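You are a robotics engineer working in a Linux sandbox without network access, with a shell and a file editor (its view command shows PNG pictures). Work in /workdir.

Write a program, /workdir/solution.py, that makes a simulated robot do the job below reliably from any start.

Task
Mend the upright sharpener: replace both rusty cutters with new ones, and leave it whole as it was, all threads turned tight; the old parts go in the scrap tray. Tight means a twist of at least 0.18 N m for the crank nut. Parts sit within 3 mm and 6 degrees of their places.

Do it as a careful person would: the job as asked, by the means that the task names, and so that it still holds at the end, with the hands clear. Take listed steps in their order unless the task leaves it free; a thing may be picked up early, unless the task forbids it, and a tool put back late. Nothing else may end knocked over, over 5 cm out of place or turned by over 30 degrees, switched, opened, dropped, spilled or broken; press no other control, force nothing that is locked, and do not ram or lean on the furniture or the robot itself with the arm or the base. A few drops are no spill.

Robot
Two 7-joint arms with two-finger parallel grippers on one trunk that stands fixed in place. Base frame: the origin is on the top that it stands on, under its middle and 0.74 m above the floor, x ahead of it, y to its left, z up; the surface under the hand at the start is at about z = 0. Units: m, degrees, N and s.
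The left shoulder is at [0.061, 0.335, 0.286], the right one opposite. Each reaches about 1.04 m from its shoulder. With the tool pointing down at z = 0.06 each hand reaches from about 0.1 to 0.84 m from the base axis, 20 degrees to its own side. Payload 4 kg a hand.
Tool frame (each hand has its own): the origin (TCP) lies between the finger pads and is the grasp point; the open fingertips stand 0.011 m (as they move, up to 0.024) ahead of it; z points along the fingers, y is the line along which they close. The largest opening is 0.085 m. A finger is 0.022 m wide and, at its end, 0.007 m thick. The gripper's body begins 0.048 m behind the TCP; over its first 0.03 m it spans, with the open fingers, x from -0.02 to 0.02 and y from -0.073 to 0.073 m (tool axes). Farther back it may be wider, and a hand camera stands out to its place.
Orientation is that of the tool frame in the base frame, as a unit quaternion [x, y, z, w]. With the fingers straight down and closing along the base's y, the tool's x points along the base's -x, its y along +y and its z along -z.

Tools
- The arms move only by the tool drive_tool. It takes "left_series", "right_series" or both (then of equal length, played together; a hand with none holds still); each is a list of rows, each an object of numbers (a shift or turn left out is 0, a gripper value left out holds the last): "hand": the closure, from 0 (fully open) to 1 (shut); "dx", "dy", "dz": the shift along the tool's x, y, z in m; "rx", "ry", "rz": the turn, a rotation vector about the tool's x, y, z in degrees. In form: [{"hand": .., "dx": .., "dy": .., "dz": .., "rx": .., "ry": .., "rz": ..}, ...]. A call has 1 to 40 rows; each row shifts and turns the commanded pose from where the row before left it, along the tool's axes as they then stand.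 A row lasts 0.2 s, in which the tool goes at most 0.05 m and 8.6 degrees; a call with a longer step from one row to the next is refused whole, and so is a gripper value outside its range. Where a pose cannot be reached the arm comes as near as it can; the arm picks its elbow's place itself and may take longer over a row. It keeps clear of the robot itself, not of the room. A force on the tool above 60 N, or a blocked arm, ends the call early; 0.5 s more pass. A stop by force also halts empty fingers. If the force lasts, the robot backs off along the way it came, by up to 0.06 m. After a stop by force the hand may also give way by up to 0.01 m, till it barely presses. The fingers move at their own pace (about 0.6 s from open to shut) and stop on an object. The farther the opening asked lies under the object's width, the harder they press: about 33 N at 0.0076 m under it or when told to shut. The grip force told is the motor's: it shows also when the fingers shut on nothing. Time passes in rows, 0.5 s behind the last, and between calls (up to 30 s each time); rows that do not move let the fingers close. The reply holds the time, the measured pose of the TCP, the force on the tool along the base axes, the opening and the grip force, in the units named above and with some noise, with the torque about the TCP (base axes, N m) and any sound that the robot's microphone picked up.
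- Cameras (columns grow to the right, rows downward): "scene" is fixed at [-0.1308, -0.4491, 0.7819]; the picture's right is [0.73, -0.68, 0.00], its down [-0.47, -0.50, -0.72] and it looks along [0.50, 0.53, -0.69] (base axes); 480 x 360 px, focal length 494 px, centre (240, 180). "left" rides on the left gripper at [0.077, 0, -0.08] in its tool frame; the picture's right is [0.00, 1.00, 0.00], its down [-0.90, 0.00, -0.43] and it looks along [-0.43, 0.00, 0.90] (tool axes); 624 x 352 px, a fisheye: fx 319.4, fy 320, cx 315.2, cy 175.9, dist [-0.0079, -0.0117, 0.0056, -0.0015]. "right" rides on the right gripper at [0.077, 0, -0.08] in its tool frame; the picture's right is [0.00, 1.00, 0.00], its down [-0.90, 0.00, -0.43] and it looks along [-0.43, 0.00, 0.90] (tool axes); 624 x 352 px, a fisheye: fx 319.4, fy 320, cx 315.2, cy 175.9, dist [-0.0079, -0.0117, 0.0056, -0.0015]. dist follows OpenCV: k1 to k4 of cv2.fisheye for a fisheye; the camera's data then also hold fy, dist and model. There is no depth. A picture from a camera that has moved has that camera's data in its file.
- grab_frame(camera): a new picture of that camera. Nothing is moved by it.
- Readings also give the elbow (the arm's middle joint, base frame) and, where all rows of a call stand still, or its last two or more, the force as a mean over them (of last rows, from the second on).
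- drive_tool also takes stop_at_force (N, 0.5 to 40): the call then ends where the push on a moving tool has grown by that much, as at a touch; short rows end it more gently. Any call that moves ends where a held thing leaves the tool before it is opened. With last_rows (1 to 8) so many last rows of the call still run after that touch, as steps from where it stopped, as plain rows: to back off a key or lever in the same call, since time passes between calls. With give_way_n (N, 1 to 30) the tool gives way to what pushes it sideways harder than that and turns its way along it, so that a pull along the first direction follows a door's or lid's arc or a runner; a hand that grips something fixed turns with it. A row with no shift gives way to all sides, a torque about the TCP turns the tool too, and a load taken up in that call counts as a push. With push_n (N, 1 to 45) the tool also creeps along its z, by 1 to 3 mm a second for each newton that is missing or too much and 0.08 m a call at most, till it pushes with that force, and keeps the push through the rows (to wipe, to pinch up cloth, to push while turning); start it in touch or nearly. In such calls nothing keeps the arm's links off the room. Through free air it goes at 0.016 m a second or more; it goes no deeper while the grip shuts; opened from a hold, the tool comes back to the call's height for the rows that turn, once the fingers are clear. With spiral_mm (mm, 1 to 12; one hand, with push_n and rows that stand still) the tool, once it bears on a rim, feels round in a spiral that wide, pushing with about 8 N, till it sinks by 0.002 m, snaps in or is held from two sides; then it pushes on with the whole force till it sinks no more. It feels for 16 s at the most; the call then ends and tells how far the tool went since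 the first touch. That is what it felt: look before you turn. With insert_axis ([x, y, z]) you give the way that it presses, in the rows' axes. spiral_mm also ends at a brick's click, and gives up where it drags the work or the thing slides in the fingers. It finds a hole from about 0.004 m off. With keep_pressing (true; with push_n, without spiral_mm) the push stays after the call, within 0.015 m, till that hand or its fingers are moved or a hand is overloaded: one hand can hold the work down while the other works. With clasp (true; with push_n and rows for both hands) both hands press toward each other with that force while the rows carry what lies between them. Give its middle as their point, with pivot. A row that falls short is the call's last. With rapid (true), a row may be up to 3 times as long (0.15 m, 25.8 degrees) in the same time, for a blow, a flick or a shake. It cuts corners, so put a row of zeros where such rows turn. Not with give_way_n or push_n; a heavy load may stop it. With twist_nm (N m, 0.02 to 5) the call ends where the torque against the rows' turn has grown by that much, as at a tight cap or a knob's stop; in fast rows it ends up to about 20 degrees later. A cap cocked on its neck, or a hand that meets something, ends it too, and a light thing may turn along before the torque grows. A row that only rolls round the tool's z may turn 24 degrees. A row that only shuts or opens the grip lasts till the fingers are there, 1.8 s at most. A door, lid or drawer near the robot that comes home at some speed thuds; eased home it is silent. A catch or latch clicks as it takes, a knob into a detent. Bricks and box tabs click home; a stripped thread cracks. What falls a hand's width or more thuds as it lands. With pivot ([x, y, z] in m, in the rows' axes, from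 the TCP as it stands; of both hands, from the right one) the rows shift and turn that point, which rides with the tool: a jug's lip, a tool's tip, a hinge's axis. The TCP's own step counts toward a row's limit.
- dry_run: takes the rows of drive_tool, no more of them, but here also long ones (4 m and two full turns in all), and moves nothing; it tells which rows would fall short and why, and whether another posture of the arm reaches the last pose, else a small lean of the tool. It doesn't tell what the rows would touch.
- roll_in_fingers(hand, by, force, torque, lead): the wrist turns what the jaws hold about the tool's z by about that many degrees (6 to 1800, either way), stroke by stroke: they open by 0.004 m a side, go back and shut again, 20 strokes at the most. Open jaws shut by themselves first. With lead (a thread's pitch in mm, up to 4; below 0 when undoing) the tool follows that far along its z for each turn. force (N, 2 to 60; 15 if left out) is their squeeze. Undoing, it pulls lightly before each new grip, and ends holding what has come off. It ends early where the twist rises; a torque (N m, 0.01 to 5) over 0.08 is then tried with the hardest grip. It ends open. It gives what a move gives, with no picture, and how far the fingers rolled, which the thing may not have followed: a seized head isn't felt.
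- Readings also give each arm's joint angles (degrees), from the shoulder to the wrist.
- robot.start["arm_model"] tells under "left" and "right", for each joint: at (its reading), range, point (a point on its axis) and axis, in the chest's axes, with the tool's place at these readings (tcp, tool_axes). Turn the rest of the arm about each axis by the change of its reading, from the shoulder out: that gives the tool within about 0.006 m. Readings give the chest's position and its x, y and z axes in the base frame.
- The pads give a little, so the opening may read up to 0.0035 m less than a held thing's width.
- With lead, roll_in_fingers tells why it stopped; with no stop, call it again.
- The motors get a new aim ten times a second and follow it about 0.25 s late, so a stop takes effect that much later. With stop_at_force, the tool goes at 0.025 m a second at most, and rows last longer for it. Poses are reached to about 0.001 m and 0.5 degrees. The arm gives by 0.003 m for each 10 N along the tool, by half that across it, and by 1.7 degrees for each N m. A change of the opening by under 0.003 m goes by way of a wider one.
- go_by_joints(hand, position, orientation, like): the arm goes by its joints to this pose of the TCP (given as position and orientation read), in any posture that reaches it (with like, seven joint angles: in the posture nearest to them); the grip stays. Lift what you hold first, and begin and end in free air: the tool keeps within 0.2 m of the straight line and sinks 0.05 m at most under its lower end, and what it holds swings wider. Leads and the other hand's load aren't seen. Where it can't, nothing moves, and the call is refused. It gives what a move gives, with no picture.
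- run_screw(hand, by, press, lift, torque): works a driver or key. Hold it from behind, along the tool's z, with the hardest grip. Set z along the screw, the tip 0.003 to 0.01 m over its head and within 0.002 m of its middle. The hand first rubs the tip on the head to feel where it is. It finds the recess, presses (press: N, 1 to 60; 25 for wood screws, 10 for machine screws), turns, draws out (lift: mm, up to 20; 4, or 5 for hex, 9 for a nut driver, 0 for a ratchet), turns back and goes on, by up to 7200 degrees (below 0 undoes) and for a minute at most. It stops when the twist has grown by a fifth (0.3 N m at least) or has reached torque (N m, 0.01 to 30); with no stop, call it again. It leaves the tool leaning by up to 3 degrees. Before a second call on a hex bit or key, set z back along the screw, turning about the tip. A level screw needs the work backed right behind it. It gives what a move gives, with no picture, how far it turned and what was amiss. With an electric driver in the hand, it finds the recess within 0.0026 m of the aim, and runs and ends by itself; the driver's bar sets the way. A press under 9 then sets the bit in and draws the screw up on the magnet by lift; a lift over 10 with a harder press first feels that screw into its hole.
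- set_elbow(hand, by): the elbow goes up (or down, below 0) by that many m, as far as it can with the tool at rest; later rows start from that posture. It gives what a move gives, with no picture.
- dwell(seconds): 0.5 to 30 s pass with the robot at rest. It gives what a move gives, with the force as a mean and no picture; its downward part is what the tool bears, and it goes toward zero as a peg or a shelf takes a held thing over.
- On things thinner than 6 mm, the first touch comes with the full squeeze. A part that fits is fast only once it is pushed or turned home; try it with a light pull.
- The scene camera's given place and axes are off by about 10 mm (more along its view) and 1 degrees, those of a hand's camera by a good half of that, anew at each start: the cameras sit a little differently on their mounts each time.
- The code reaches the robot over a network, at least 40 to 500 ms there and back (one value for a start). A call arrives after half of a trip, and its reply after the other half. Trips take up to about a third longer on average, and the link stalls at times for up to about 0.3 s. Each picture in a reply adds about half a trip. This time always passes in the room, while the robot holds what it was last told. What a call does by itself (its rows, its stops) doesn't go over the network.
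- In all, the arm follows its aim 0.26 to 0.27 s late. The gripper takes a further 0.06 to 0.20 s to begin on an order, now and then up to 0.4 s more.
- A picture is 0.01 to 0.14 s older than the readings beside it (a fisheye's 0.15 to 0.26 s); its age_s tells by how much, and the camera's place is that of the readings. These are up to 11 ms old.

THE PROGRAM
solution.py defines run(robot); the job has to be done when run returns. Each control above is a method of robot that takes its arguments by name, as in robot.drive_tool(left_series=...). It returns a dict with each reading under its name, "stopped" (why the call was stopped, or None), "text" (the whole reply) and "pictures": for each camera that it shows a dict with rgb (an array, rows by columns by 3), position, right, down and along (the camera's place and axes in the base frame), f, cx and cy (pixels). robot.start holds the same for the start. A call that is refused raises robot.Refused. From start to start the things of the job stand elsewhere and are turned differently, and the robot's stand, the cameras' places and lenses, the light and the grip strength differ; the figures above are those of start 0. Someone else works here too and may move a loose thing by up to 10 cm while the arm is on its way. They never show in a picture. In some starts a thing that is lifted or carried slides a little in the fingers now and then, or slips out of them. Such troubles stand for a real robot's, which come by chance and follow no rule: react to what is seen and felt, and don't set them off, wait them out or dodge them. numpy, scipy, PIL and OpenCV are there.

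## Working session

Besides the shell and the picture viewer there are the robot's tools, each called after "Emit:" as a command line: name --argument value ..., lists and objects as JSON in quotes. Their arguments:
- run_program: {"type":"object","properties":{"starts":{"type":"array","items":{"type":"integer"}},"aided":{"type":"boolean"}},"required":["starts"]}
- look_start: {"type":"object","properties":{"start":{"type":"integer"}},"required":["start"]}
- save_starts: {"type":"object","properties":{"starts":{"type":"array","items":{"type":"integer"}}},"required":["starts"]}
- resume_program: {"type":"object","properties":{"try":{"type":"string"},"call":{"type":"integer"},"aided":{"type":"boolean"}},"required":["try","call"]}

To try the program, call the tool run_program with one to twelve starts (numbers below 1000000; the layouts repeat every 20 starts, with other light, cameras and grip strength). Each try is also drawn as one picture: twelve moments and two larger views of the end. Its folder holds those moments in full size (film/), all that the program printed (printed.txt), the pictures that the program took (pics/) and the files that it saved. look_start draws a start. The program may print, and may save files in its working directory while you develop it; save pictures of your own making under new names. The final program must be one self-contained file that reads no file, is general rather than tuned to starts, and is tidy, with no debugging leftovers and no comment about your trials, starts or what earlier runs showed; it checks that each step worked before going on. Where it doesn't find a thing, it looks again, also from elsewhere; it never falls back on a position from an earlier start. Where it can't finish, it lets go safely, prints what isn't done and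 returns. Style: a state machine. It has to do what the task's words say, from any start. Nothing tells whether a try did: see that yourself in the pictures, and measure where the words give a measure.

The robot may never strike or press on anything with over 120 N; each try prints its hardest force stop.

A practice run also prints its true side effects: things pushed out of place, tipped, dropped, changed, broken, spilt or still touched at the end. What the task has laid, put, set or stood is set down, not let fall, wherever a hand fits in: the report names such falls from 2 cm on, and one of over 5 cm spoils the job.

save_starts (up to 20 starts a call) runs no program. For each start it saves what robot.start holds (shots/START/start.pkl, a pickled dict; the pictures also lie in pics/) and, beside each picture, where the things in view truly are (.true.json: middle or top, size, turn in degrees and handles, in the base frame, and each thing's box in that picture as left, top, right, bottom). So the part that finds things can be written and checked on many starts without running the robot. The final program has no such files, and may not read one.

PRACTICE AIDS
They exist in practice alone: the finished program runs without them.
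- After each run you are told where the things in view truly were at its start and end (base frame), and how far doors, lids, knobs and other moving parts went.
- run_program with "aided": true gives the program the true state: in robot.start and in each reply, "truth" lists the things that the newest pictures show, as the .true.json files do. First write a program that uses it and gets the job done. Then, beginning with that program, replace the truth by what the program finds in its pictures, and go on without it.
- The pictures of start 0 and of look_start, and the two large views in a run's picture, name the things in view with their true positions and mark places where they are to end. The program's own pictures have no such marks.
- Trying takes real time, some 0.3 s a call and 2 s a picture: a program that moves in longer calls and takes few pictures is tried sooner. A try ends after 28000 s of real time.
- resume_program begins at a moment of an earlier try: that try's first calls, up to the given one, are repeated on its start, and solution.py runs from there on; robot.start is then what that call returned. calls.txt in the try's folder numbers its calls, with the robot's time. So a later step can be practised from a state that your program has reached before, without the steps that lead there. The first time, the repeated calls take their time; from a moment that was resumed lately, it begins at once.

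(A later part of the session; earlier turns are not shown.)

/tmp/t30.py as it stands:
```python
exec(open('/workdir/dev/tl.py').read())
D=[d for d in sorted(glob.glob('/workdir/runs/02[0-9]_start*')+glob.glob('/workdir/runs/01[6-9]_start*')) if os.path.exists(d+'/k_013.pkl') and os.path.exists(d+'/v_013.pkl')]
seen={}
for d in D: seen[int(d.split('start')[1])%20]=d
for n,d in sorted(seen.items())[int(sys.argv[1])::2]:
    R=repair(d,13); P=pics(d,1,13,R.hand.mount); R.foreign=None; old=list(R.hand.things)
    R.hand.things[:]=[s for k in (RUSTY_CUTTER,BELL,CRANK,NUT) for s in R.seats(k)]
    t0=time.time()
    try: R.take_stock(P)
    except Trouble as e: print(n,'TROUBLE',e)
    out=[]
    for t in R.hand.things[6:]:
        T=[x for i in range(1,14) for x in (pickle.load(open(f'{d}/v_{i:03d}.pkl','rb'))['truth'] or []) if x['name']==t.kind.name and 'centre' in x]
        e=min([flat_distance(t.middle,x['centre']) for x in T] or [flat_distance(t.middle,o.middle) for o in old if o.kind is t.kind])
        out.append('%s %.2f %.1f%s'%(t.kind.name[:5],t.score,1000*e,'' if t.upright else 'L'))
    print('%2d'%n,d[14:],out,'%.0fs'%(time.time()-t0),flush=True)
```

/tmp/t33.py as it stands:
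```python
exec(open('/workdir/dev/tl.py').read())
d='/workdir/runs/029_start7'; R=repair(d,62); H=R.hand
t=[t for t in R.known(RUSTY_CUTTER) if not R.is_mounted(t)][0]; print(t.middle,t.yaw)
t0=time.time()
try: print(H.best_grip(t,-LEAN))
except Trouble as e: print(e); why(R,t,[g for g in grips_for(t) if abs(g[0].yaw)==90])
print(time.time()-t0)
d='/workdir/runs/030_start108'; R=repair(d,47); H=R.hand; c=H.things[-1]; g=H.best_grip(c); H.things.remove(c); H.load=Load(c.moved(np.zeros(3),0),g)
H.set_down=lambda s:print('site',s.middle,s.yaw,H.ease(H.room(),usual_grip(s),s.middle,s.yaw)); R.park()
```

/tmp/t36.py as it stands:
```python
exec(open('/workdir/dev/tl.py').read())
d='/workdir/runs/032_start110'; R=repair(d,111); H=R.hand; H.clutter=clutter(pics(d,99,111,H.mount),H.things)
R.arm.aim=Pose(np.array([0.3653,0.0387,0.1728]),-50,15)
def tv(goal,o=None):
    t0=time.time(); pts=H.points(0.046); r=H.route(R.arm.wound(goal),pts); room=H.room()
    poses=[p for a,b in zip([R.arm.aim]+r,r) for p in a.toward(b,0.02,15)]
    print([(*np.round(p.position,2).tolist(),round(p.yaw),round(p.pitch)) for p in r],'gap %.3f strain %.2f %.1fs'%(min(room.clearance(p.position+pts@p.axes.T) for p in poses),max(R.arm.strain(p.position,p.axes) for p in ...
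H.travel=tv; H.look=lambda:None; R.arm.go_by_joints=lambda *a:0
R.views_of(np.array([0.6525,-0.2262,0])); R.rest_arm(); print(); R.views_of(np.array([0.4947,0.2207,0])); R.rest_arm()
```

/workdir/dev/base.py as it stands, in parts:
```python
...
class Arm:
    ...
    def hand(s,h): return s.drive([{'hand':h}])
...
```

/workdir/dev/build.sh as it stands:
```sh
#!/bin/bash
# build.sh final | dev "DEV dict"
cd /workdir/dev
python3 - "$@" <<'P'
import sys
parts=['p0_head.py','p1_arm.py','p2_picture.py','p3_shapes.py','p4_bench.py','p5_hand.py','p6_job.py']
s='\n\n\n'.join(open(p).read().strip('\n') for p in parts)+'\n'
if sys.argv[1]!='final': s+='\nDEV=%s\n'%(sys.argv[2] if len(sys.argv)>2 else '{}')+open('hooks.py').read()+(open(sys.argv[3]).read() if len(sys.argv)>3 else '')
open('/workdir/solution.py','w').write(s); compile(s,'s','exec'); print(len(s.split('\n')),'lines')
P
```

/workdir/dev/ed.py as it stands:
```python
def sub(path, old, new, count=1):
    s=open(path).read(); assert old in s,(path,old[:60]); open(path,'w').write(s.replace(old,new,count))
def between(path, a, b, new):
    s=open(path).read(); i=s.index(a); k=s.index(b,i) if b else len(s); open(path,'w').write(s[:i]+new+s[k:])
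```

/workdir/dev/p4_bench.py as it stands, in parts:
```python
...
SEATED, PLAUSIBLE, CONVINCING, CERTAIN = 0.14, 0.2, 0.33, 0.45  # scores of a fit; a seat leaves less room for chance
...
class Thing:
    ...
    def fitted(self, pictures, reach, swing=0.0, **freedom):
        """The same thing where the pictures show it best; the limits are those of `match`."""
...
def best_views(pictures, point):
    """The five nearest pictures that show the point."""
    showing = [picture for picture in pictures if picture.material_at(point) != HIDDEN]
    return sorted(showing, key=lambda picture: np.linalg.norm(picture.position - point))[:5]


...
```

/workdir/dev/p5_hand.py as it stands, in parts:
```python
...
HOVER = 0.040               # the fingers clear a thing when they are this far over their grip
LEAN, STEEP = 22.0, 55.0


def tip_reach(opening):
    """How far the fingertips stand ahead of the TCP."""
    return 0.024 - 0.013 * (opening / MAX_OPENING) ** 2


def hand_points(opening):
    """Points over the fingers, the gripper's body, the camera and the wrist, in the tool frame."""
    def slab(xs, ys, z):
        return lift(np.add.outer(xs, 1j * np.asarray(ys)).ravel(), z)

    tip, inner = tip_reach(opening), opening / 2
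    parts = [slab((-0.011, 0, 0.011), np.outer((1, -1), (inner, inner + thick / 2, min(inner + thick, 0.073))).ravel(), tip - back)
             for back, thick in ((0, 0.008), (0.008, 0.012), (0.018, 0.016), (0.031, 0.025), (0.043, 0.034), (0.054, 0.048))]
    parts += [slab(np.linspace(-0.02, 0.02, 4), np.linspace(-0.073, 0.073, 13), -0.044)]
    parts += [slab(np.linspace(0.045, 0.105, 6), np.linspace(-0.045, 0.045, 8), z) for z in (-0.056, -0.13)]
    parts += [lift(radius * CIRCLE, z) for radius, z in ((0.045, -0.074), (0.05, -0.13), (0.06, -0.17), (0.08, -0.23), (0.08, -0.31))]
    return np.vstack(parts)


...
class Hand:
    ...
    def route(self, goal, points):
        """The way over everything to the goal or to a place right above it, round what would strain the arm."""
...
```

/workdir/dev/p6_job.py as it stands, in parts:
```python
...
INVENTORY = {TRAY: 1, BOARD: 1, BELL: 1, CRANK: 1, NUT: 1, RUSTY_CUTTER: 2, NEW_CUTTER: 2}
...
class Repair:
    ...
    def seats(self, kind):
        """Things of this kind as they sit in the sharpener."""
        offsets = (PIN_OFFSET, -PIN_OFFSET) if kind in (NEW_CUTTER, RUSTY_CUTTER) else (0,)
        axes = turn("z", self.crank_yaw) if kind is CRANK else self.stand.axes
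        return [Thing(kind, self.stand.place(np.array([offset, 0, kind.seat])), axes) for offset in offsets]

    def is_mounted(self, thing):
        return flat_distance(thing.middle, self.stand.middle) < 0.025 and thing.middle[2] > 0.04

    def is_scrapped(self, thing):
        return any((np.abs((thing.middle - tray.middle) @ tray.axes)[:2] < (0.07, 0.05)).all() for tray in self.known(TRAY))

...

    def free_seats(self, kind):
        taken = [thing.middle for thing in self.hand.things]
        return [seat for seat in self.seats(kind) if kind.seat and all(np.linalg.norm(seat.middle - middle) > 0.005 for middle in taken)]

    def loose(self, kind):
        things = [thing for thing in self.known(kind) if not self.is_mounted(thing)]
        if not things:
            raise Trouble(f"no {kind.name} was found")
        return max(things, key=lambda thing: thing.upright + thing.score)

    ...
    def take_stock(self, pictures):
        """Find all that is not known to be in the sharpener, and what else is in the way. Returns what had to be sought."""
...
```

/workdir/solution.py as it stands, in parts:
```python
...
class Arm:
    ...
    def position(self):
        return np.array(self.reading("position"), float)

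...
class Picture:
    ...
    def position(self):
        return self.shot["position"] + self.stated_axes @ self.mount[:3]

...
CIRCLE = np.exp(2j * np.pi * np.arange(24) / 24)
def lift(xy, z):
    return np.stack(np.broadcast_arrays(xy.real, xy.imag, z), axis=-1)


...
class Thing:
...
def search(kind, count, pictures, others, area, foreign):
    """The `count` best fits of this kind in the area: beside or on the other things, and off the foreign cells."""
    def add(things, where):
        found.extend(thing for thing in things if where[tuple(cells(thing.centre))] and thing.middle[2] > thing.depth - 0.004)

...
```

```bash
cd /workdir/dev; ./build.sh final; python3 - <<'P'
import ast,re,builtins
s=open('/workdir/solution.py').read(); t=ast.parse(s)
print('longest',max(map(len,s.split('\n'))),sum(len(l)>130 for l in s.split('\n')))
defs=set()
for n in ast.walk(t):
    if isinstance(n,(ast.FunctionDef,ast.ClassDef)): defs.add(n.name)
    if isinstance(n,ast.Name) and isinstance(n.ctx,ast.Store): defs.add(n.id)
    if isinstance(n,ast.alias): defs.add((n.asname or n.name).split('.')[0])
    if isinstance(n,ast.arg): defs.add(n.arg)
    if isinstance(n,ast.ExceptHandler) and n.name: defs.add(n.name)
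print('unused',[d for d in defs if len(re.findall(r'\b%s\b'%d,s))<2])
print('undefined',{n.id for n in ast.walk(t) if isinstance(n,ast.Name) and n.id not in defs and not hasattr(builtins,n.id)})
attrs={n.attr for n in ast.walk(t) if isinstance(n,ast.Attribute) and isinstance(n.ctx,ast.Store)}|defs
print('attrs',{n.attr for n in ast.walk(t) if isinstance(n,ast.Attribute) and ast.unparse(n.value) in ('self','self.hand','self.arm') and n.attr not in attrs})
print([l for l in s.split('\n') if re.search(r'open\(|pickle|TODO|debug|trial|start \d',l)])
P
sed -n '/^    def take_stock/,/^    def strays/p;/^    def rest_arm/,/^    def give_up/p' ../solution.py
export OMP_NUM_THREADS=1 OPENBLAS_NUM_THREADS=1 OPENCV_FOR_THREADS_NUM=1
python3 /tmp/t30.py 0 > /tmp/o0.txt 2>&1 & python3 /tmp/t30.py 1 > /tmp/o1.txt 2>&1; wait; sort /tmp/o0.txt /tmp/o1.txt | cut -c1-110
python3 /tmp/t33.py
```

```text
1780 lines
longest 137 6
unused ['_softness']
undefined set()
attrs set()
[]
    def take_stock(self, pictures):
        """Find all that is not known to be in the sharpener, and what else is in the way. Returns what had to be sought."""
        things, first, sought = self.hand.things, self.foreign is None, []
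        in_place = [thing.fitted(best_views(pictures, thing.middle), 0.004, 6)
                    for thing in things if thing is not self.stand and not self.is_mounted(thing)]
        things[:] = [self.stand, *filter(self.is_mounted, things), *(thing for thing in in_place if thing.score > CONVINCING)]
        for kind, count in INVENTORY.items():
            for seat in self.free_seats(kind):
                if len(self.known(kind)) < count and self.seen_in_seat(seat, pictures).score > SEATED + kind.decoy:
                    things.append(seat)
            missing = count - len(self.known(kind))
            if missing:
                area, foreign = (WORK_AREA, too_wide_for(kind, pictures, things)) if first else (WIDER_AREA, self.foreign)
                faint = [thing for thing in in_place if thing.kind is kind and thing not in things]
                found = [thing for thing in best_apart(faint + search(kind, missing, pictures, things, area, foreign), missing)
                         if thing.score > (CONVINCING if first else PLAUSIBLE)]
                things += found
                sought += found
        self.hand.clutter = clutter(pictures, things)
        if first:
            if len(self.known(NEW_CUTTER)) < 2 or not self.known(TRAY):
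                raise Trouble("the new cutters and the tray are not all seen")
            self.foreign = self.hand.clutter > 0
        return sought

    def strays(self):
    def rest_arm(self):
        """Bring back the working posture, from which the elbow strays in awkward reaches."""
        with suppress(OutOfReach):
            self.hand.travel(self.arm.at_ease(self.arm.aim).lifted_to(REST_HEIGHT))
        self.arm.go_by_joints(*RIGHT_REST)

    def recover(self):
        self.let_go()
        if self.stand is None:
            return State.FIND_SHARPENER
        self.rest_arm()
        pictures = self.survey() + self.views_of(self.stand.middle)
        sought = self.take_stock(pictures)
        spots = [thing.middle for thing in sought]
        if len(self.hand.things) <= sum(INVENTORY.values()) or any(thing.score < CERTAIN for thing in sought):
            spots += self.strays()
        for spot in spots:
            pictures += self.views_of(spot)
            self.rest_arm()
        if spots:
            self.hand.things[:] = [thing for thing in self.hand.things if thing not in sought]
            self.take_stock(pictures)
        if self.hand.misses >= 2 and self.interrupted in WANTED:
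            return State.MAKE_WAY
        return State.REMOVE_NUT if self.interrupted is State.FIND_SHARPENER else self.interrupted

    def make_way(self):
        """Move a part that hems in the wanted one or, if that is not clearly seen, may hide it."""
        kind, self.hand.misses = WANTED[self.interrupted], 0
        parts = [thing for thing in self.hand.things if thing.kind.seat and not (self.is_mounted(thing) or self.is_scrapped(thing))]
        wanted = [part for part in parts if part.kind is kind]
        if len(self.known(kind)) == INVENTORY[kind] and all(part.score > CONVINCING for part in wanted):
            parts = [part for part in parts if any(part.gap_to(other) < 0.04 for other in wanted)]
        parts = [part for part in parts if part.kind is not kind]
        if not parts:
            return self.interrupted
        part = min(parts, key=lambda part: (self.shifted.count(part.kind), part.score))
        self.shifted.append(part.kind)
        self.hand.snags.append(part.middle)
        self.hand.pick(part)
        self.park()
        return State.RECOVER

    def give_up(self):
 0 018_start0 ['scrap 0.76 1.8', 'cutte 0.57 0.5', 'new c 0.67 0.4', 'new c 0.63 0.5'] 7s
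 1 028_start1 ['scrap 0.71 1.7', 'cutte 0.56 1.5', 'new c 0.59 1.2', 'new c 0.54 1.4L'] 6s
 2 027_start2 ['scrap 0.68 1.1', 'cutte 0.54 1.4', 'new c 0.53 2.5L', 'new c 0.52 1.5'] 7s
 3 029_start3 ['scrap 0.64 1.4', 'cutte 0.55 0.9', 'new c 0.54 1.0', 'new c 0.50 1.2'] 8s
 4 029_start4 ['scrap 0.70 1.3', 'cutte 0.57 0.5', 'new c 0.62 0.4', 'new c 0.58 0.9'] 6s
 5 028_start5 ['scrap 0.71 0.8', 'cutte 0.58 0.6', 'new c 0.61 0.2', 'new c 0.57 0.9'] 8s
 6 019_start6 ['scrap 0.72 1.0', 'cutte 0.60 1.2', 'new c 0.64 1.2', 'new c 0.51 1.4'] 5s
 7 029_start7 ['scrap 0.71 0.6', 'cutte 0.55 0.8', 'new c 0.64 0.5', 'new c 0.54 0.6'] 6s
 8 029_start8 ['scrap 0.67 1.1', 'cutte 0.57 0.8', 'new c 0.59 0.1', 'new c 0.58 0.9'] 8s
 9 027_start9 ['scrap 0.73 0.8', 'cutte 0.45 0.1', 'new c 0.63 0.4', 'new c 0.44 2.9L'] 15s
10 029_start10 ['scrap 0.70 1.2', 'cutte 0.57 1.1', 'new c 0.63 0.7', 'new c 0.60 0.2'] 5s
11 028_start11 ['scrap 0.72 1.0', 'cutte 0.54 0.7', 'new c 0.55 1.1', 'new c 0.53 0.6'] 5s
12 029_start12 ['scrap 0.73 1.1', 'cutte 0.58 1.4', 'new c 0.54 0.5', 'new c 0.53 0.6'] 5s
13 029_start13 ['scrap 0.75 1.6', 'cutte 0.57 0.4', 'new c 0.60 0.1', 'new c 0.58 0.4'] 5s
14 024_start14 ['scrap 0.77 0.7', 'cutte 0.60 1.1', 'new c 0.63 0.7', 'new c 0.58 1.3L'] 5s
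15 019_start15 ['scrap 0.71 1.1', 'cutte 0.49 0.4', 'new c 0.56 0.7', 'new c 0.50 0.4'] 5s
16 029_start16 ['scrap 0.70 0.8', 'cutte 0.55 0.8', 'new c 0.59 0.7', 'new c 0.55 0.5'] 4s
17 028_start17 ['scrap 0.74 1.1', 'cutte 0.51 1.3', 'new c 0.56 1.6', 'new c 0.55 4.8L'] 5s
18 021_start18 ['scrap 0.71 1.3', 'cutte 0.56 0.4', 'new c 0.59 0.3', 'new c 0.58 1.3'] 4s
19 021_start19 ['scrap 0.72 1.1', 'cutte 0.56 0.2', 'new c 0.62 0.7', 'new c 0.61 0.5'] 6s
[ 0.3884 -0.0372  0.0083] 95.0
Grip(position=array([0.    , 0.0104, 0.0177]), yaw=90, pitch=22.0, width=0.042)
1.5946519374847412
site [ 0.336  -0.012   0.0083] -90.00000000000001 [0.782]
```

```bash
cd /workdir/dev; python3 - <<'P'
exec(open('/workdir/dev/ed.py').read())
between('p6_job.py','    def take_stock(','        for kind, count in INVENTORY.items():','''    def take_stock(self, pictures, doubted=()):
        """Find all that is not known to be in the sharpener, and what else is in the way. Returns what had to be sought."""
        things, first, sought = self.hand.things, self.foreign is None, []
        loose = [thing for thing in things if thing is not self.stand and not self.is_mounted(thing)]
        in_place = [thing.fitted(best_views(pictures, thing.middle), 0.004, 6) for thing in loose]
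        sure = [seen for thing, seen in zip(loose, in_place) if seen.score > CONVINCING and thing not in doubted]
        things[:] = [self.stand, *filter(self.is_mounted, things), *sure]
''')
sub('p6_job.py','''            self.hand.things[:] = [thing for thing in self.hand.things if thing not in sought]
            self.take_stock(pictures)
''','''            self.take_stock(pictures, sought)
''')
P
./build.sh final; awk 'length>130{print FILENAME":"FNR": "$0}' p?_*.py; timeout 100 python3 /tmp/t30.py 0 2>&1 | head -2
```

```text
1780 lines
p4_bench.py:326:         shifts = spread * chance.normal(size=(1500, 3)) * (0.005, 0.005, 0.008) + (turns - np.eye(3)) @ (thing.middle - thing.centre)
p5_hand.py:20:     parts = [slab((-0.011, 0, 0.011), np.outer((1, -1), (inner, inner + thick / 2, min(inner + thick, 0.073))).ravel(), tip - back)
p5_hand.py:24:     parts += [lift(radius * CIRCLE, z) for radius, z in ((0.045, -0.074), (0.05, -0.13), (0.06, -0.17), (0.08, -0.23), (0.08, -0.31))]
p5_hand.py:229:             return 5 * route[0].position[2] + np.sum(0.01 + 2 * np.maximum(strains - 0.5, 0) ** 2 + np.maximum(1 - gaps / 0.015, 0))
p6_job.py:93:         return [seat for seat in self.seats(kind) if kind.seat and all(np.linalg.norm(seat.middle - middle) > 0.005 for middle in taken)]
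p6_job.py:508:         parts = [thing for thing in self.hand.things if thing.kind.seat and not (self.is_mounted(thing) or self.is_scrapped(thing))]
 0 018_start0 ['scrap 0.76 1.8', 'cutte 0.57 0.5', 'new c 0.67 0.4', 'new c 0.63 0.5'] 5s
 2 027_start2 ['scrap 0.68 1.1', 'cutte 0.54 1.4', 'new c 0.53 2.5L', 'new c 0.52 1.5'] 5s
```

```bash
cd /workdir/dev; python3 - <<'P'
exec(open('/workdir/dev/ed.py').read())
sub('p4_bench.py','''(0.005, 0.005, 0.008) + (turns - np.eye(3)) @ (thing.middle - thing.centre)''','''(0.005, 0.005, 0.008)
        shifts += (turns - np.eye(3)) @ (thing.middle - thing.centre)''')
between('p5_hand.py','''    tip, inner = tip_reach''','''    return np.vstack(parts)''','''    def fingers(back, thickness):
        inner = opening / 2
        ys = np.array([inner, inner + thickness / 2, min(inner + thickness, 0.073)])
        return slab((-0.011, 0, 0.011), np.r_[ys, -ys], tip_reach(opening) - back)

    parts = [fingers(back, thickness) for back, thickness in FINGER_PROFILE]
    parts += [slab(np.linspace(-0.02, 0.02, 4), np.linspace(-0.073, 0.073, 13), -0.044)]
    parts += [slab(np.linspace(0.045, 0.105, 6), np.linspace(-0.045, 0.045, 8), z) for z in (-0.056, -0.13)]
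    parts += [lift(radius * CIRCLE, -back) for back, radius in WRIST_PROFILE]
''')
sub('p5_hand.py','''LEAN, STEEP = 22.0, 55.0
''','''LEAN, STEEP = 22.0, 55.0
FINGER_PROFILE = ((0, 0.008), (0.008, 0.012), (0.018, 0.016), (0.031, 0.025), (0.043, 0.034), (0.054, 0.048))
WRIST_PROFILE = ((0.074, 0.045), (0.13, 0.05), (0.17, 0.06), (0.23, 0.08), (0.31, 0.08))
''')
sub('p5_hand.py','''            return 5 * route[0].position[2] + np.sum(0.01 + 2 * np.maximum(strains - 0.5, 0) ** 2 + np.maximum(1 - gaps / 0.015, 0))''',
'''            steps = 0.01 + 2 * np.maximum(strains - 0.5, 0) ** 2 + np.maximum(1 - gaps / 0.015, 0)
            return 5 * route[0].position[2] + steps.sum()''')
between('p6_job.py','    def free_seats(','    def loose(','''    def free_seats(self, kind):
        return [seat for seat in self.seats(kind)
                if kind.seat and all(np.linalg.norm(seat.middle - thing.middle) > 0.005 for thing in self.hand.things)]

''')
sub('p6_job.py','''        parts = [thing for thing in self.hand.things if thing.kind.seat and not (self.is_mounted(thing) or self.is_scrapped(thing))]''',
'''        parts = [thing for thing in self.hand.things
                 if thing.kind.seat and not self.is_mounted(thing) and not self.is_scrapped(thing)]''')
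P
python3 - <<'P'
g={}; exec(''.join(open(f'/workdir/dev/old/p{i}_c.py').read()+'\n' for i in range(7)),g)
exec(open('/workdir/dev/lib.py').read()); print(np.abs(hand_points(0.04)-g['hand_points'](0.04)).max())
P
python3 /tmp/t36.py | head -3 | cut -c1-200; ./build.sh final; cp ../solution.py old/final_1.py
```

```text
0.0
[(0.37, 0.04, 0.17, -50, 15), (0.36, -0.07, 0.17, -50, 0), (0.43, -0.19, 0.3, -60, 0), (0.65, -0.23, 0.3, -60, -22), (0.65, -0.23, 0.3, -60, -22)] gap 0.011 strain 0.32 0.6s
[(0.65, -0.23, 0.3, -60, -22), (0.43, -0.19, 0.3, -60, 0), (0.46, -0.33, 0.18, -300, 0), (0.65, -0.23, 0.18, -300, -22), (0.65, -0.23, 0.18, -300, -22)] gap 0.011 strain 0.41 0.6s
[(0.65, -0.23, 0.18, -300, -22), (0.46, -0.33, 0.35, -300, 0), (0.46, -0.33, 0.35, -300, 0)] gap 0.011 strain 0.41 0.4s
1788 lines
```

Emit:
run_program --starts '[210,211,212,213,214,215,216,217,218,219,222,228]'

```text
start 210: the program ran to its end; ended at 1002 s after 466 calls; force stops 0; side effects: none; picture: runs/033_start210/film.png
truly, at the start (base frame, m): new cutter middle [0.384, 0.143, 0.021], turned -11.0 degrees; new cutter middle [0.422, 0.026, 0.021], turned -13.0 degrees; bell housing middle [0.33, 0.08, 0.068], turned -90.0 degrees; crank middle [0.33, 0.053, 0.118], turned -90.0 degrees; crank nut middle [0.33, 0.08, 0.123], turned -90.0 degrees; scrap tray top [0.27, -0.165, 0.004], turned -90.0 degrees; leaflet middle [0.588, -0.021, 0.133], turned -91.0 degrees; scrap tray middle [0.27, -0.165, 0.015], turned -90.0 degrees; cutter board middle [0.27, 0.25, 0.012], turned -90.0 degrees
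truly, at the end (base frame, m): new cutter middle [0.33, 0.097, 0.061], turned -24.0 degrees; new cutter middle [0.33, 0.063, 0.061], turned -25.0 degrees; bell housing middle [0.33, 0.08, 0.068], turned -89.0 degrees; crank middle [0.33, 0.053, 0.117], turned -90.0 degrees; crank nut middle [0.33, 0.08, 0.123], turned 60.0 degrees; rusty cutter middle [0.248, -0.21, 0.025], turned -180.0 degrees; rusty cutter middle [0.294, -0.16, 0.025], turned -45.0 degrees; scrap tray top [0.27, -0.165, 0.004], turned -90.0 degrees; scrap tray middle [0.27, -0.165, 0.015], turned -90.0 degrees; leaflet middle [0.589, 0.67, 0.133], turned -90.0 degrees; ferrule middle [0.389, 0.467, 0.017], turned -90.0 degrees; ferrule middle [0.347, 0.467, 0.017], turned -90.0 degrees; ferrule middle [0.305, 0.467, 0.017], turned -90.0 degrees; eraser plug middle [0.389, 0.423, 0.019], turned -90.0 degrees; eraser plug middle [0.347, 0.423, 0.019], turned -90.0 degrees; ferrule middle [0.263, 0.467, 0.017], turned -90.0 degrees
Trouble while taking off the bell housing: the bell housing slipped from the fingers
The sharpener is mended.

start 211: the program ran to its end; ended at 1562 s after 692 calls; force stops 0; side effects: none; picture: runs/033_start211/film.png
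truly, at the start (base frame, m): new cutter middle [0.27, 0.119, 0.021], turned -34.0 degrees; new cutter middle [0.346, 0.085, 0.021], turned -71.0 degrees; bell housing middle [0.28, -0.07, 0.068], turned -90.0 degrees; crank middle [0.28, -0.097, 0.118], turned -90.0 degrees; crank nut middle [0.28, -0.07, 0.123], turned -90.0 degrees; scrap tray top [0.22, -0.315, 0.004], turned -90.0 degrees; leaflet middle [0.511, 0.029, 0.133], turned -84.0 degrees; cutter board middle [0.22, 0.1, 0.012], turned -90.0 degrees; eraser plug middle [0.339, 0.273, 0.019], turned -90.0 degrees; eraser plug middle [0.297, 0.273, 0.019], turned -90.0 degrees; scrap tray middle [0.22, -0.315, 0.015], turned -90.0 degrees; eraser plug middle [0.255, 0.273, 0.019], turned -90.0 degrees; ferrule middle [0.339, 0.317, 0.017], turned -90.0 degrees; eraser plug middle [0.213, 0.273, 0.019], turned -90.0 degrees; ferrule middle [0.297, 0.317, 0.017], turned -90.0 degrees
truly, at the end (base frame, m): new cutter middle [0.28, -0.052, 0.061], turned -109.0 degrees; new cutter middle [0.28, -0.088, 0.061], turned -126.0 degrees; bell housing middle [0.28, -0.07, 0.068], turned -90.0 degrees; crank middle [0.279, -0.097, 0.117], turned -93.0 degrees; crank nut middle [0.28, -0.07, 0.123], turned -118.0 degrees; rusty cutter middle [0.246, -0.358, 0.025], turned 179.0 degrees; rusty cutter middle [0.244, -0.273, 0.025], turned 15.0 degrees; scrap tray top [0.22, -0.315, 0.004], turned -90.0 degrees; scrap tray middle [0.22, -0.315, 0.015], turned -90.0 degrees; leaflet middle [0.539, 0.52, 0.133], turned -90.0 degrees; jumbo pencil middle [0.339, 0.74, 0.077], turned -40.0 degrees; jumbo pencil middle [0.297, 0.74, 0.077], turned -90.0 degrees; jumbo pencil middle [0.255, 0.74, 0.077], turned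 10.0 degrees; jumbo pencil middle [0.213, 0.74, 0.077], turned -15.0 degrees; jumbo pencil middle [0.171, 0.74, 0.077], turned -65.0 degrees; jumbo pencil block middle [0.255, 0.74, 0.016], turned -90.0 degrees
Trouble while taking off the crank nut: the crank nut slipped from the fingers
Trouble while fitting the new cutters: the new cutter slipped from the fingers
Trouble while fitting and tightening the crank nut: the nut slides over the thread and has to be turned over
Trouble while fitting and tightening the crank nut: the crank nut slipped from the fingers
The sharpener is mended.

start 212: the program ran to its end; ended at 927 s after 419 calls; force stops 0; side effects: none; picture: runs/033_start212/film.png
truly, at the start (base frame, m): new cutter middle [0.325, 0.099, 0.021], turned 21.0 degrees; new cutter middle [0.332, 0.145, 0.021], turned -29.0 degrees; bell housing middle [0.33, 0.03, 0.068], turned -90.0 degrees; crank middle [0.33, 0.003, 0.118], turned -90.0 degrees; crank nut middle [0.33, 0.03, 0.123], turned -90.0 degrees; scrap tray top [0.27, -0.215, 0.004], turned -90.0 degrees; leaflet middle [0.498, 0.06, 0.133], turned -92.0 degrees; cutter board middle [0.27, 0.2, 0.012], turned -90.0 degrees; eraser plug middle [0.389, 0.373, 0.019], turned -90.0 degrees; eraser plug middle [0.347, 0.373, 0.019], turned -90.0 degrees; eraser plug middle [0.305, 0.373, 0.019], turned -90.0 degrees; scrap tray middle [0.27, -0.215, 0.015], turned -90.0 degrees; ferrule middle [0.389, 0.417, 0.017], turned -90.0 degrees; eraser plug middle [0.263, 0.373, 0.019], turned -90.0 degrees; ferrule middle [0.347, 0.417, 0.017], turned -90.0 degrees; tip board middle [0.305, 0.395, 0.006], turned -90.0 degrees
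truly, at the end (base frame, m): new cutter middle [0.33, 0.012, 0.061], turned -11.0 degrees; new cutter middle [0.33, 0.048, 0.061], turned -90.0 degrees; bell housing middle [0.33, 0.03, 0.068], turned -91.0 degrees; crank middle [0.329, 0.003, 0.117], turned -92.0 degrees; crank nut middle [0.33, 0.03, 0.123], turned 63.0 degrees; rusty cutter middle [0.295, -0.261, 0.025], turned 180.0 degrees; rusty cutter middle [0.295, -0.172, 0.025], turned -45.0 degrees; scrap tray top [0.27, -0.215, 0.004], turned -90.0 degrees; scrap tray middle [0.27, -0.215, 0.015], turned -90.0 degrees; leaflet middle [0.589, 0.62, 0.133], turned -90.0 degrees; ferrule middle [0.389, 0.417, 0.017], turned -90.0 degrees; ferrule middle [0.347, 0.417, 0.017], turned -90.0 degrees; jumbo pencil middle [0.389, 0.84, 0.077], turned -40.0 degrees; jumbo pencil middle [0.347, 0.84, 0.077], turned -90.0 degrees; ferrule middle [0.305, 0.417, 0.017], turned -90.0 degrees; jumbo pencil middle [0.305, 0.84, 0.077], turned 10.0 degrees
The sharpener is mended.

start 213: the program ran to its end; ended at 961 s after 411 calls; force stops 0; side effects: none; picture: runs/033_start213/film.png
truly, at the start (base frame, m): new cutter middle [0.193, 0.155, 0.021], turned -136.0 degrees; new cutter middle [0.309, 0.266, 0.021], turned 154.0 degrees; bell housing middle [0.33, -0.02, 0.068], turned -90.0 degrees; crank middle [0.33, -0.047, 0.118], turned -90.0 degrees; crank nut middle [0.33, -0.02, 0.123], turned -90.0 degrees; scrap tray top [0.27, -0.265, 0.004], turned -90.0 degrees; eraser plug middle [0.389, 0.323, 0.019], turned -90.0 degrees; eraser plug middle [0.347, 0.323, 0.019], turned -90.0 degrees; eraser plug middle [0.305, 0.323, 0.019], turned -90.0 degrees; ferrule middle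 [0.389, 0.367, 0.017], turned -90.0 degrees; leaflet middle [0.561, -0.004, 0.133], turned -75.0 degrees; ferrule middle [0.347, 0.367, 0.017], turned -90.0 degrees; cutter board middle [0.27, 0.15, 0.012], turned -90.0 degrees; eraser plug middle [0.263, 0.323, 0.019], turned -90.0 degrees; ferrule middle [0.305, 0.367, 0.017], turned -90.0 degrees; tip board middle [0.305, 0.345, 0.006], turned -90.0 degrees
truly, at the end (base frame, m): new cutter middle [0.33, -0.037, 0.061], turned 149.0 degrees; new cutter middle [0.33, -0.002, 0.061], turned 64.0 degrees; bell housing middle [0.33, -0.02, 0.068], turned -90.0 degrees; crank middle [0.33, -0.047, 0.117], turned -91.0 degrees; crank nut middle [0.33, -0.02, 0.123], turned 69.0 degrees; rusty cutter middle [0.296, -0.229, 0.025], turned 180.0 degrees; rusty cutter middle [0.285, -0.292, 0.025], turned -30.0 degrees; scrap tray top [0.27, -0.265, 0.004], turned -90.0 degrees; scrap tray middle [0.27, -0.265, 0.015], turned -90.0 degrees; leaflet middle [0.589, 0.57, 0.133], turned -90.0 degrees; jumbo pencil middle [0.389, 0.79, 0.077], turned -40.0 degrees; jumbo pencil middle [0.347, 0.79, 0.077], turned -90.0 degrees; jumbo pencil middle [0.305, 0.79, 0.077], turned 10.0 degrees; jumbo pencil middle [0.263, 0.79, 0.077], turned -15.0 degrees; leaflet middle [0.561, -0.004, 0.133], turned -75.0 degrees; jumbo pencil middle [0.221, 0.79, 0.077], turned -65.0 degrees
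The sharpener is mended.

start 214: the program ran to its end; ended at 1315 s after 522 calls; force stops 0; side effects: none; picture: runs/033_start214/film.png
truly, at the start (base frame, m): new cutter middle [0.296, 0.061, 0.009], turned -175.0 degrees; new cutter middle [0.356, 0.18, 0.021], turned -165.0 degrees; bell housing middle [0.33, -0.02, 0.068], turned -90.0 degrees; crank middle [0.33, -0.047, 0.118], turned -90.0 degrees; crank nut middle [0.33, -0.02, 0.123], turned -90.0 degrees; scrap tray top [0.27, -0.265, 0.004], turned -90.0 degrees; leaflet middle [0.566, 0.018, 0.133], turned -73.0 degrees; eraser plug middle [0.389, 0.323, 0.019], turned -90.0 degrees; eraser plug middle [0.347, 0.323, 0.019], turned -90.0 degrees; eraser plug middle [0.305, 0.323, 0.019], turned -90.0 degrees; cutter board middle [0.27, 0.15, 0.012], turned -90.0 degrees; ferrule middle [0.389, 0.367, 0.017], turned -90.0 degrees; ferrule middle [0.347, 0.367, 0.017], turned -90.0 degrees; eraser plug middle [0.263, 0.323, 0.019], turned -90.0 degrees; tip board middle [0.305, 0.345, 0.006], turned -90.0 degrees; ferrule middle [0.305, 0.367, 0.017], turned -90.0 degrees
truly, at the end (base frame, m): new cutter middle [0.33, -0.003, 0.061], turned -53.0 degrees; new cutter middle [0.33, -0.037, 0.061], turned 134.0 degrees; bell housing middle [0.33, -0.02, 0.068], turned -100.0 degrees; crank middle [0.33, -0.047, 0.117], turned -91.0 degrees; crank nut middle [0.33, -0.02, 0.123], turned 70.0 degrees; rusty cutter middle [0.264, -0.245, 0.025], turned 179.0 degrees; rusty cutter middle [0.294, -0.309, 0.025], turned -45.0 degrees; scrap tray top [0.27, -0.265, 0.004], turned -90.0 degrees; scrap tray middle [0.27, -0.265, 0.015], turned -90.0 degrees; leaflet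 middle [0.589, 0.57, 0.133], turned -90.0 degrees; jumbo pencil middle [0.389, 0.79, 0.077], turned -40.0 degrees; jumbo pencil middle [0.347, 0.79, 0.077], turned -90.0 degrees; jumbo pencil middle [0.305, 0.79, 0.077], turned 10.0 degrees; jumbo pencil middle [0.263, 0.79, 0.077], turned -15.0 degrees; jumbo pencil middle [0.221, 0.79, 0.077], turned -65.0 degrees; ferrule middle [0.389, 0.367, 0.017], turned -90.0 degrees
Trouble while taking off the crank: the crank slipped from the fingers
The sharpener is mended.

start 215: the program ran to its end; ended at 929 s after 390 calls; force stops 0; side effects: none; picture: runs/033_start215/film.png
truly, at the start (base frame, m): new cutter middle [0.258, 0.182, 0.033], turned 21.0 degrees; new cutter middle [0.331, 0.19, 0.021], turned -121.0 degrees; bell housing middle [0.33, -0.02, 0.068], turned -90.0 degrees; crank middle [0.33, -0.047, 0.118], turned -90.0 degrees; crank nut middle [0.33, -0.02, 0.123], turned -90.0 degrees; scrap tray top [0.27, -0.265, 0.004], turned -90.0 degrees; leaflet middle [0.598, -0.037, 0.133], turned -82.0 degrees; scrap tray middle [0.27, -0.265, 0.015], turned -90.0 degrees; eraser plug middle [0.389, 0.323, 0.019], turned -90.0 degrees; eraser plug middle [0.347, 0.323, 0.019], turned -90.0 degrees; eraser plug middle [0.305, 0.323, 0.019], turned -90.0 degrees; ferrule middle [0.389, 0.367, 0.017], turned -90.0 degrees; cutter board middle [0.24, 0.188, 0.012], turned -116.0 degrees; ferrule middle [0.347, 0.367, 0.017], turned -90.0 degrees; eraser plug middle [0.263, 0.323, 0.019], turned -90.0 degrees; tip board middle [0.305, 0.345, 0.006], turned -90.0 degrees
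truly, at the end (base frame, m): new cutter middle [0.33, -0.003, 0.061], turned -54.0 degrees; new cutter middle [0.33, -0.037, 0.061], turned 163.0 degrees; bell housing middle [0.33, -0.02, 0.068], turned -92.0 degrees; crank middle [0.331, -0.047, 0.117], turned -89.0 degrees; crank nut middle [0.33, -0.02, 0.123], turned 68.0 degrees; rusty cutter middle [0.271, -0.238, 0.025], turned 180.0 degrees; rusty cutter middle [0.295, -0.302, 0.025], turned -45.0 degrees; scrap tray top [0.27, -0.265, 0.004], turned -90.0 degrees; scrap tray middle [0.27, -0.265, 0.015], turned -90.0 degrees; leaflet middle [0.589, 0.57, 0.133], turned -90.0 degrees; jumbo pencil middle [0.389, 0.79, 0.077], turned -40.0 degrees; jumbo pencil middle [0.347, 0.79, 0.077], turned -90.0 degrees; jumbo pencil middle [0.305, 0.79, 0.077], turned 10.0 degrees; jumbo pencil middle [0.263, 0.79, 0.077], turned -15.0 degrees; leaflet middle [0.598, -0.037, 0.133], turned -82.0 degrees; jumbo pencil middle [0.221, 0.79, 0.077], turned -65.0 degrees
The sharpener is mended.

start 216: the program ran to its end; ended at 1085 s after 469 calls; force stops 0; side effects: none; picture: runs/033_start216/film.png
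truly, at the start (base frame, m): new cutter middle [0.248, -0.038, 0.021], turned -84.0 degrees; new cutter middle [0.274, 0.134, 0.021], turned -17.0 degrees; bell housing middle [0.28, -0.12, 0.068], turned -90.0 degrees; crank middle [0.28, -0.147, 0.118], turned -90.0 degrees; crank nut middle [0.28, -0.12, 0.123], turned -90.0 degrees; scrap tray top [0.22, -0.365, 0.004], turned -90.0 degrees; leaflet middle [0.523, -0.058, 0.133], turned -96.0 degrees; scrap tray middle [0.22, -0.365, 0.015], turned -90.0 degrees; eraser plug middle [0.339, 0.223, 0.019], turned -90.0 degrees; cutter board middle [0.22, 0.05, 0.012], turned -90.0 degrees; eraser plug middle [0.297, 0.223, 0.019], turned -90.0 degrees
truly, at the end (base frame, m): new cutter middle [0.28, -0.138, 0.061], turned -145.0 degrees; new cutter middle [0.28, -0.103, 0.061], turned -92.0 degrees; bell housing middle [0.28, -0.12, 0.068], turned -90.0 degrees; crank middle [0.28, -0.147, 0.117], turned -89.0 degrees; crank nut middle [0.28, -0.12, 0.123], turned 0.0 degrees; rusty cutter middle [0.247, -0.347, 0.025], turned -180.0 degrees; rusty cutter middle [0.245, -0.411, 0.025], turned -30.0 degrees; scrap tray top [0.22, -0.365, 0.004], turned -90.0 degrees; scrap tray middle [0.22, -0.365, 0.015], turned -90.0 degrees; jumbo pencil middle [0.339, 0.69, 0.077], turned -40.0 degrees; jumbo pencil middle [0.297, 0.69, 0.077], turned -90.0 degrees; leaflet middle [0.539, 0.47, 0.133], turned -90.0 degrees; leaflet middle [0.523, -0.058, 0.133], turned -96.0 degrees; jumbo pencil block middle [0.255, 0.69, 0.016], turned -90.0 degrees; cutter board middle [0.22, 0.05, 0.012], turned -90.0 degrees
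Trouble while fitting and tightening the crank nut: the crank nut slipped from the fingers
The sharpener is mended.

start 217: the program ran to its end; ended at 1352 s after 544 calls; force stops 0; side effects: none; picture: runs/033_start217/film.png
truly, at the start (base frame, m): new cutter middle [0.266, 0.025, 0.009], turned -74.0 degrees; new cutter middle [0.341, 0.03, 0.021], turned 120.0 degrees; bell housing middle [0.33, -0.17, 0.068], turned -90.0 degrees; crank middle [0.33, -0.197, 0.118], turned -90.0 degrees; crank nut middle [0.33, -0.17, 0.123], turned -90.0 degrees; scrap tray top [0.218, -0.184, 0.004], turned -95.0 degrees; leaflet middle [0.551, -0.298, 0.133], turned -98.0 degrees; eraser plug middle [0.389, 0.173, 0.019], turned -90.0 degrees; eraser plug middle [0.347, 0.173, 0.019], turned -90.0 degrees; eraser plug middle [0.305, 0.173, 0.019], turned -90.0 degrees; ferrule middle [0.389, 0.217, 0.017], turned -90.0 degrees; cutter board middle [0.223, 0.004, 0.012], turned -79.0 degrees; ferrule middle [0.347, 0.217, 0.017], turned -90.0 degrees; eraser plug middle [0.263, 0.173, 0.019], turned -90.0 degrees; tip board middle [0.305, 0.195, 0.006], turned -90.0 degrees; ferrule middle [0.305, 0.217, 0.017], turned -90.0 degrees
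truly, at the end (base frame, m): new cutter middle [0.33, -0.153, 0.061], turned -110.0 degrees; new cutter middle [0.33, -0.187, 0.061], turned 56.0 degrees; bell housing middle [0.33, -0.17, 0.068], turned 151.0 degrees; crank middle [0.33, -0.197, 0.117], turned -91.0 degrees; crank nut middle [0.33, -0.17, 0.123], turned 92.0 degrees; rusty cutter middle [0.233, -0.219, 0.025], turned -106.0 degrees; rusty cutter middle [0.195, -0.172, 0.025], turned 45.0 degrees; scrap tray top [0.218, -0.184, 0.004], turned -95.0 degrees; leaflet middle [0.551, -0.298, 0.133], turned -98.0 degrees; jumbo pencil middle [0.389, 0.64, 0.077], turned -40.0 degrees; jumbo pencil middle [0.347, 0.64, 0.077], turned -90.0 degrees; scrap tray middle [0.218, -0.184, 0.015], turned -95.0 degrees; jumbo pencil middle [0.305, 0.64, 0.077], turned 10.0 degrees; jumbo pencil middle [0.263, 0.64, 0.077], turned -15.0 degrees; jumbo pencil block middle [0.305, 0.64, 0.016], turned -90.0 degrees; leaflet middle [0.589, 0.42, 0.133], turned -90.0 degrees
Trouble while fitting the new cutters: the hand did not get through (out of reach)
Trouble while fitting the bell housing: the bell housing is not seen where it was
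The sharpener is mended.

start 218: the program ran to its end; ended at 1149 s after 510 calls; force stops 0; side effects: none; picture: runs/033_start218/film.png
truly, at the start (base frame, m): new cutter middle [0.315, 0.008, 0.021], turned -28.0 degrees; new cutter middle [0.184, -0.055, 0.021], turned -13.0 degrees; bell housing middle [0.28, -0.12, 0.068], turned -90.0 degrees; crank middle [0.28, -0.147, 0.118], turned -90.0 degrees; crank nut middle [0.28, -0.12, 0.123], turned -90.0 degrees; scrap tray top [0.22, -0.365, 0.004], turned -90.0 degrees; leaflet middle [0.497, -0.165, 0.133], turned -81.0 degrees; scrap tray middle [0.22, -0.365, 0.015], turned -90.0 degrees
truly, at the end (base frame, m): new cutter middle [0.28, -0.138, 0.061], turned -90.0 degrees; new cutter middle [0.28, -0.102, 0.061], turned -36.0 degrees; bell housing middle [0.28, -0.12, 0.068], turned -96.0 degrees; crank middle [0.281, -0.147, 0.117], turned -89.0 degrees; crank nut middle [0.28, -0.12, 0.123], turned 87.0 degrees; rusty cutter middle [0.246, -0.323, 0.025], turned -135.0 degrees; rusty cutter middle [0.245, -0.385, 0.025], turned 0.0 degrees; scrap tray top [0.22, -0.365, 0.004], turned -90.0 degrees; leaflet middle [0.497, -0.165, 0.133], turned -81.0 degrees; scrap tray middle [0.22, -0.365, 0.015], turned -90.0 degrees; jumbo pencil middle [0.339, 0.69, 0.077], turned -40.0 degrees; leaflet middle [0.539, 0.47, 0.133], turned -90.0 degrees; jumbo pencil block middle [0.255, 0.69, 0.016], turned -90.0 degrees; cutter board middle [0.22, 0.05, 0.012], turned -90.0 degrees
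Trouble while fitting the new cutters: the new cutter slipped from the fingers
The sharpener is mended.

start 219: the program ran to its end; ended at 868 s after 390 calls; force stops 0; side effects: none; picture: runs/033_start219/film.png
truly, at the start (base frame, m): new cutter middle [0.175, 0.223, 0.021], turned 38.0 degrees; new cutter middle [0.411, 0.134, 0.021], turned 54.0 degrees; bell housing middle [0.33, 0.03, 0.068], turned -90.0 degrees; crank middle [0.33, 0.003, 0.118], turned -90.0 degrees; crank nut middle [0.33, 0.03, 0.123], turned -90.0 degrees; scrap tray top [0.27, -0.215, 0.004], turned -90.0 degrees; leaflet middle [0.594, -0.026, 0.133], turned -84.0 degrees; eraser plug middle [0.389, 0.373, 0.019], turned -90.0 degrees; eraser plug middle [0.347, 0.373, 0.019], turned -90.0 degrees; eraser plug middle [0.305, 0.373, 0.019], turned -90.0 degrees; cutter board middle [0.27, 0.2, 0.012], turned -90.0 degrees; ferrule middle [0.389, 0.417, 0.017], turned -90.0 degrees; eraser plug middle [0.263, 0.373, 0.019], turned -90.0 degrees; ferrule middle [0.347, 0.417, 0.017], turned -90.0 degrees; ferrule middle [0.305, 0.417, 0.017], turned -90.0 degrees; tip board middle [0.305, 0.395, 0.006], turned -90.0 degrees
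truly, at the end (base frame, m): new cutter middle [0.33, 0.013, 0.061], turned 54.0 degrees; new cutter middle [0.33, 0.047, 0.061], turned -8.0 degrees; bell housing middle [0.33, 0.03, 0.068], turned -90.0 degrees; crank middle [0.33, 0.003, 0.117], turned -89.0 degrees; crank nut middle [0.33, 0.03, 0.123], turned 62.0 degrees; rusty cutter middle [0.294, -0.259, 0.025], turned 180.0 degrees; rusty cutter middle [0.293, -0.18, 0.025], turned -45.0 degrees; scrap tray top [0.27, -0.215, 0.004], turned -90.0 degrees; scrap tray middle [0.27, -0.215, 0.015], turned -90.0 degrees; leaflet middle [0.589, 0.62, 0.133], turned -90.0 degrees; ferrule middle [0.389, 0.417, 0.017], turned -90.0 degrees; ferrule middle [0.347, 0.417, 0.017], turned -90.0 degrees; jumbo pencil middle [0.389, 0.84, 0.077], turned -40.0 degrees; jumbo pencil middle [0.347, 0.84, 0.077], turned -90.0 degrees; ferrule middle [0.305, 0.417, 0.017], turned -90.0 degrees; leaflet middle [0.594, -0.026, 0.133], turned -84.0 degrees
The sharpener is mended.

start 222: the program ran to its end; ended at 963 s after 433 calls; force stops 0; side effects: none; picture: runs/033_start222/film.png
truly, at the start (base frame, m): new cutter middle [0.183, 0.246, 0.021], turned 118.0 degrees; new cutter middle [0.354, -0.048, 0.009], turned 4.0 degrees; bell housing middle [0.33, 0.03, 0.068], turned -90.0 degrees; crank middle [0.33, 0.003, 0.118], turned -90.0 degrees; crank nut middle [0.33, 0.03, 0.123], turned -90.0 degrees; scrap tray top [0.27, -0.215, 0.004], turned -90.0 degrees; leaflet middle [0.578, 0.084, 0.133], turned -79.0 degrees; cutter board middle [0.27, 0.2, 0.012], turned -90.0 degrees; scrap tray middle [0.27, -0.215, 0.015], turned -90.0 degrees; eraser plug middle [0.389, 0.373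, 0.019], turned -90.0 degrees; eraser plug middle [0.347, 0.373, 0.019], turned -90.0 degrees; eraser plug middle [0.305, 0.373, 0.019], turned -90.0 degrees; ferrule middle [0.389, 0.417, 0.017], turned -90.0 degrees; eraser plug middle [0.263, 0.373, 0.019], turned -90.0 degrees; ferrule middle [0.347, 0.417, 0.017], turned -90.0 degrees; tip board middle [0.305, 0.395, 0.006], turned -90.0 degrees
truly, at the end (base frame, m): new cutter middle [0.33, 0.012, 0.061], turned 122.0 degrees; new cutter middle [0.33, 0.048, 0.061], turned -1.0 degrees; bell housing middle [0.33, 0.03, 0.068], turned -90.0 degrees; crank middle [0.329, 0.003, 0.118], turned -92.0 degrees; crank nut middle [0.33, 0.03, 0.123], turned 64.0 degrees; rusty cutter middle [0.245, -0.171, 0.025], turned -180.0 degrees; rusty cutter middle [0.294, -0.21, 0.025], turned -45.0 degrees; scrap tray top [0.27, -0.215, 0.004], turned -90.0 degrees; scrap tray middle [0.27, -0.215, 0.015], turned -90.0 degrees; leaflet middle [0.589, 0.62, 0.133], turned -90.0 degrees; ferrule middle [0.389, 0.417, 0.017], turned -90.0 degrees; ferrule middle [0.347, 0.417, 0.017], turned -90.0 degrees; jumbo pencil middle [0.389, 0.84, 0.077], turned -40.0 degrees; jumbo pencil middle [0.347, 0.84, 0.077], turned -90.0 degrees; ferrule middle [0.305, 0.417, 0.017], turned -90.0 degrees; jumbo pencil middle [0.305, 0.84, 0.077], turned 10.0 degrees
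The sharpener is mended.

start 228: the program ran to its end; ended at 1072 s after 397 calls; force stops 0; side effects: none; picture: runs/033_start228/film.png
truly, at the start (base frame, m): new cutter middle [0.318, 0.096, 0.021], turned -136.0 degrees; new cutter middle [0.34, -0.273, 0.021], turned 105.0 degrees; bell housing middle [0.33, -0.17, 0.068], turned -90.0 degrees; crank middle [0.33, -0.197, 0.118], turned -90.0 degrees; crank nut middle [0.33, -0.17, 0.123], turned -90.0 degrees; scrap tray top [0.27, -0.415, 0.004], turned -90.0 degrees; leaflet middle [0.512, -0.299, 0.133], turned -92.0 degrees; eraser plug middle [0.389, 0.173, 0.019], turned -90.0 degrees; cutter board middle [0.27, 0.0, 0.012], turned -90.0 degrees; eraser plug middle [0.347, 0.173, 0.019], turned -90.0 degrees; scrap tray middle [0.27, -0.415, 0.015], turned -90.0 degrees; eraser plug middle [0.305, 0.173, 0.019], turned -90.0 degrees; ferrule middle [0.389, 0.217, 0.017], turned -90.0 degrees
truly, at the end (base frame, m): new cutter middle [0.33, -0.152, 0.061], turned -1.0 degrees; new cutter middle [0.33, -0.188, 0.061], turned 57.0 degrees; bell housing middle [0.33, -0.171, 0.068], turned -90.0 degrees; crank middle [0.329, -0.197, 0.117], turned -92.0 degrees; crank nut middle [0.33, -0.17, 0.123], turned 91.0 degrees; rusty cutter middle [0.247, -0.459, 0.025], turned -180.0 degrees; rusty cutter middle [0.295, -0.46, 0.025], turned -90.0 degrees; scrap tray top [0.27, -0.415, 0.004], turned -90.0 degrees; leaflet middle [0.512, -0.299, 0.133], turned -92.0 degrees; scrap tray middle [0.27, -0.415, 0.015], turned -90.0 degrees; jumbo pencil middle [0.389, 0.64, 0.077], turned -40.0 degrees; jumbo pencil middle [0.347, 0.64, 0.077], turned -90.0 degrees; jumbo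 pencil middle [0.305, 0.64, 0.077], turned 10.0 degrees; jumbo pencil middle [0.263, 0.64, 0.077], turned -15.0 degrees; jumbo pencil block middle [0.305, 0.64, 0.016], turned -90.0 degrees; leaflet middle [0.589, 0.42, 0.133], turned -90.0 degrees
The sharpener is mended.
```

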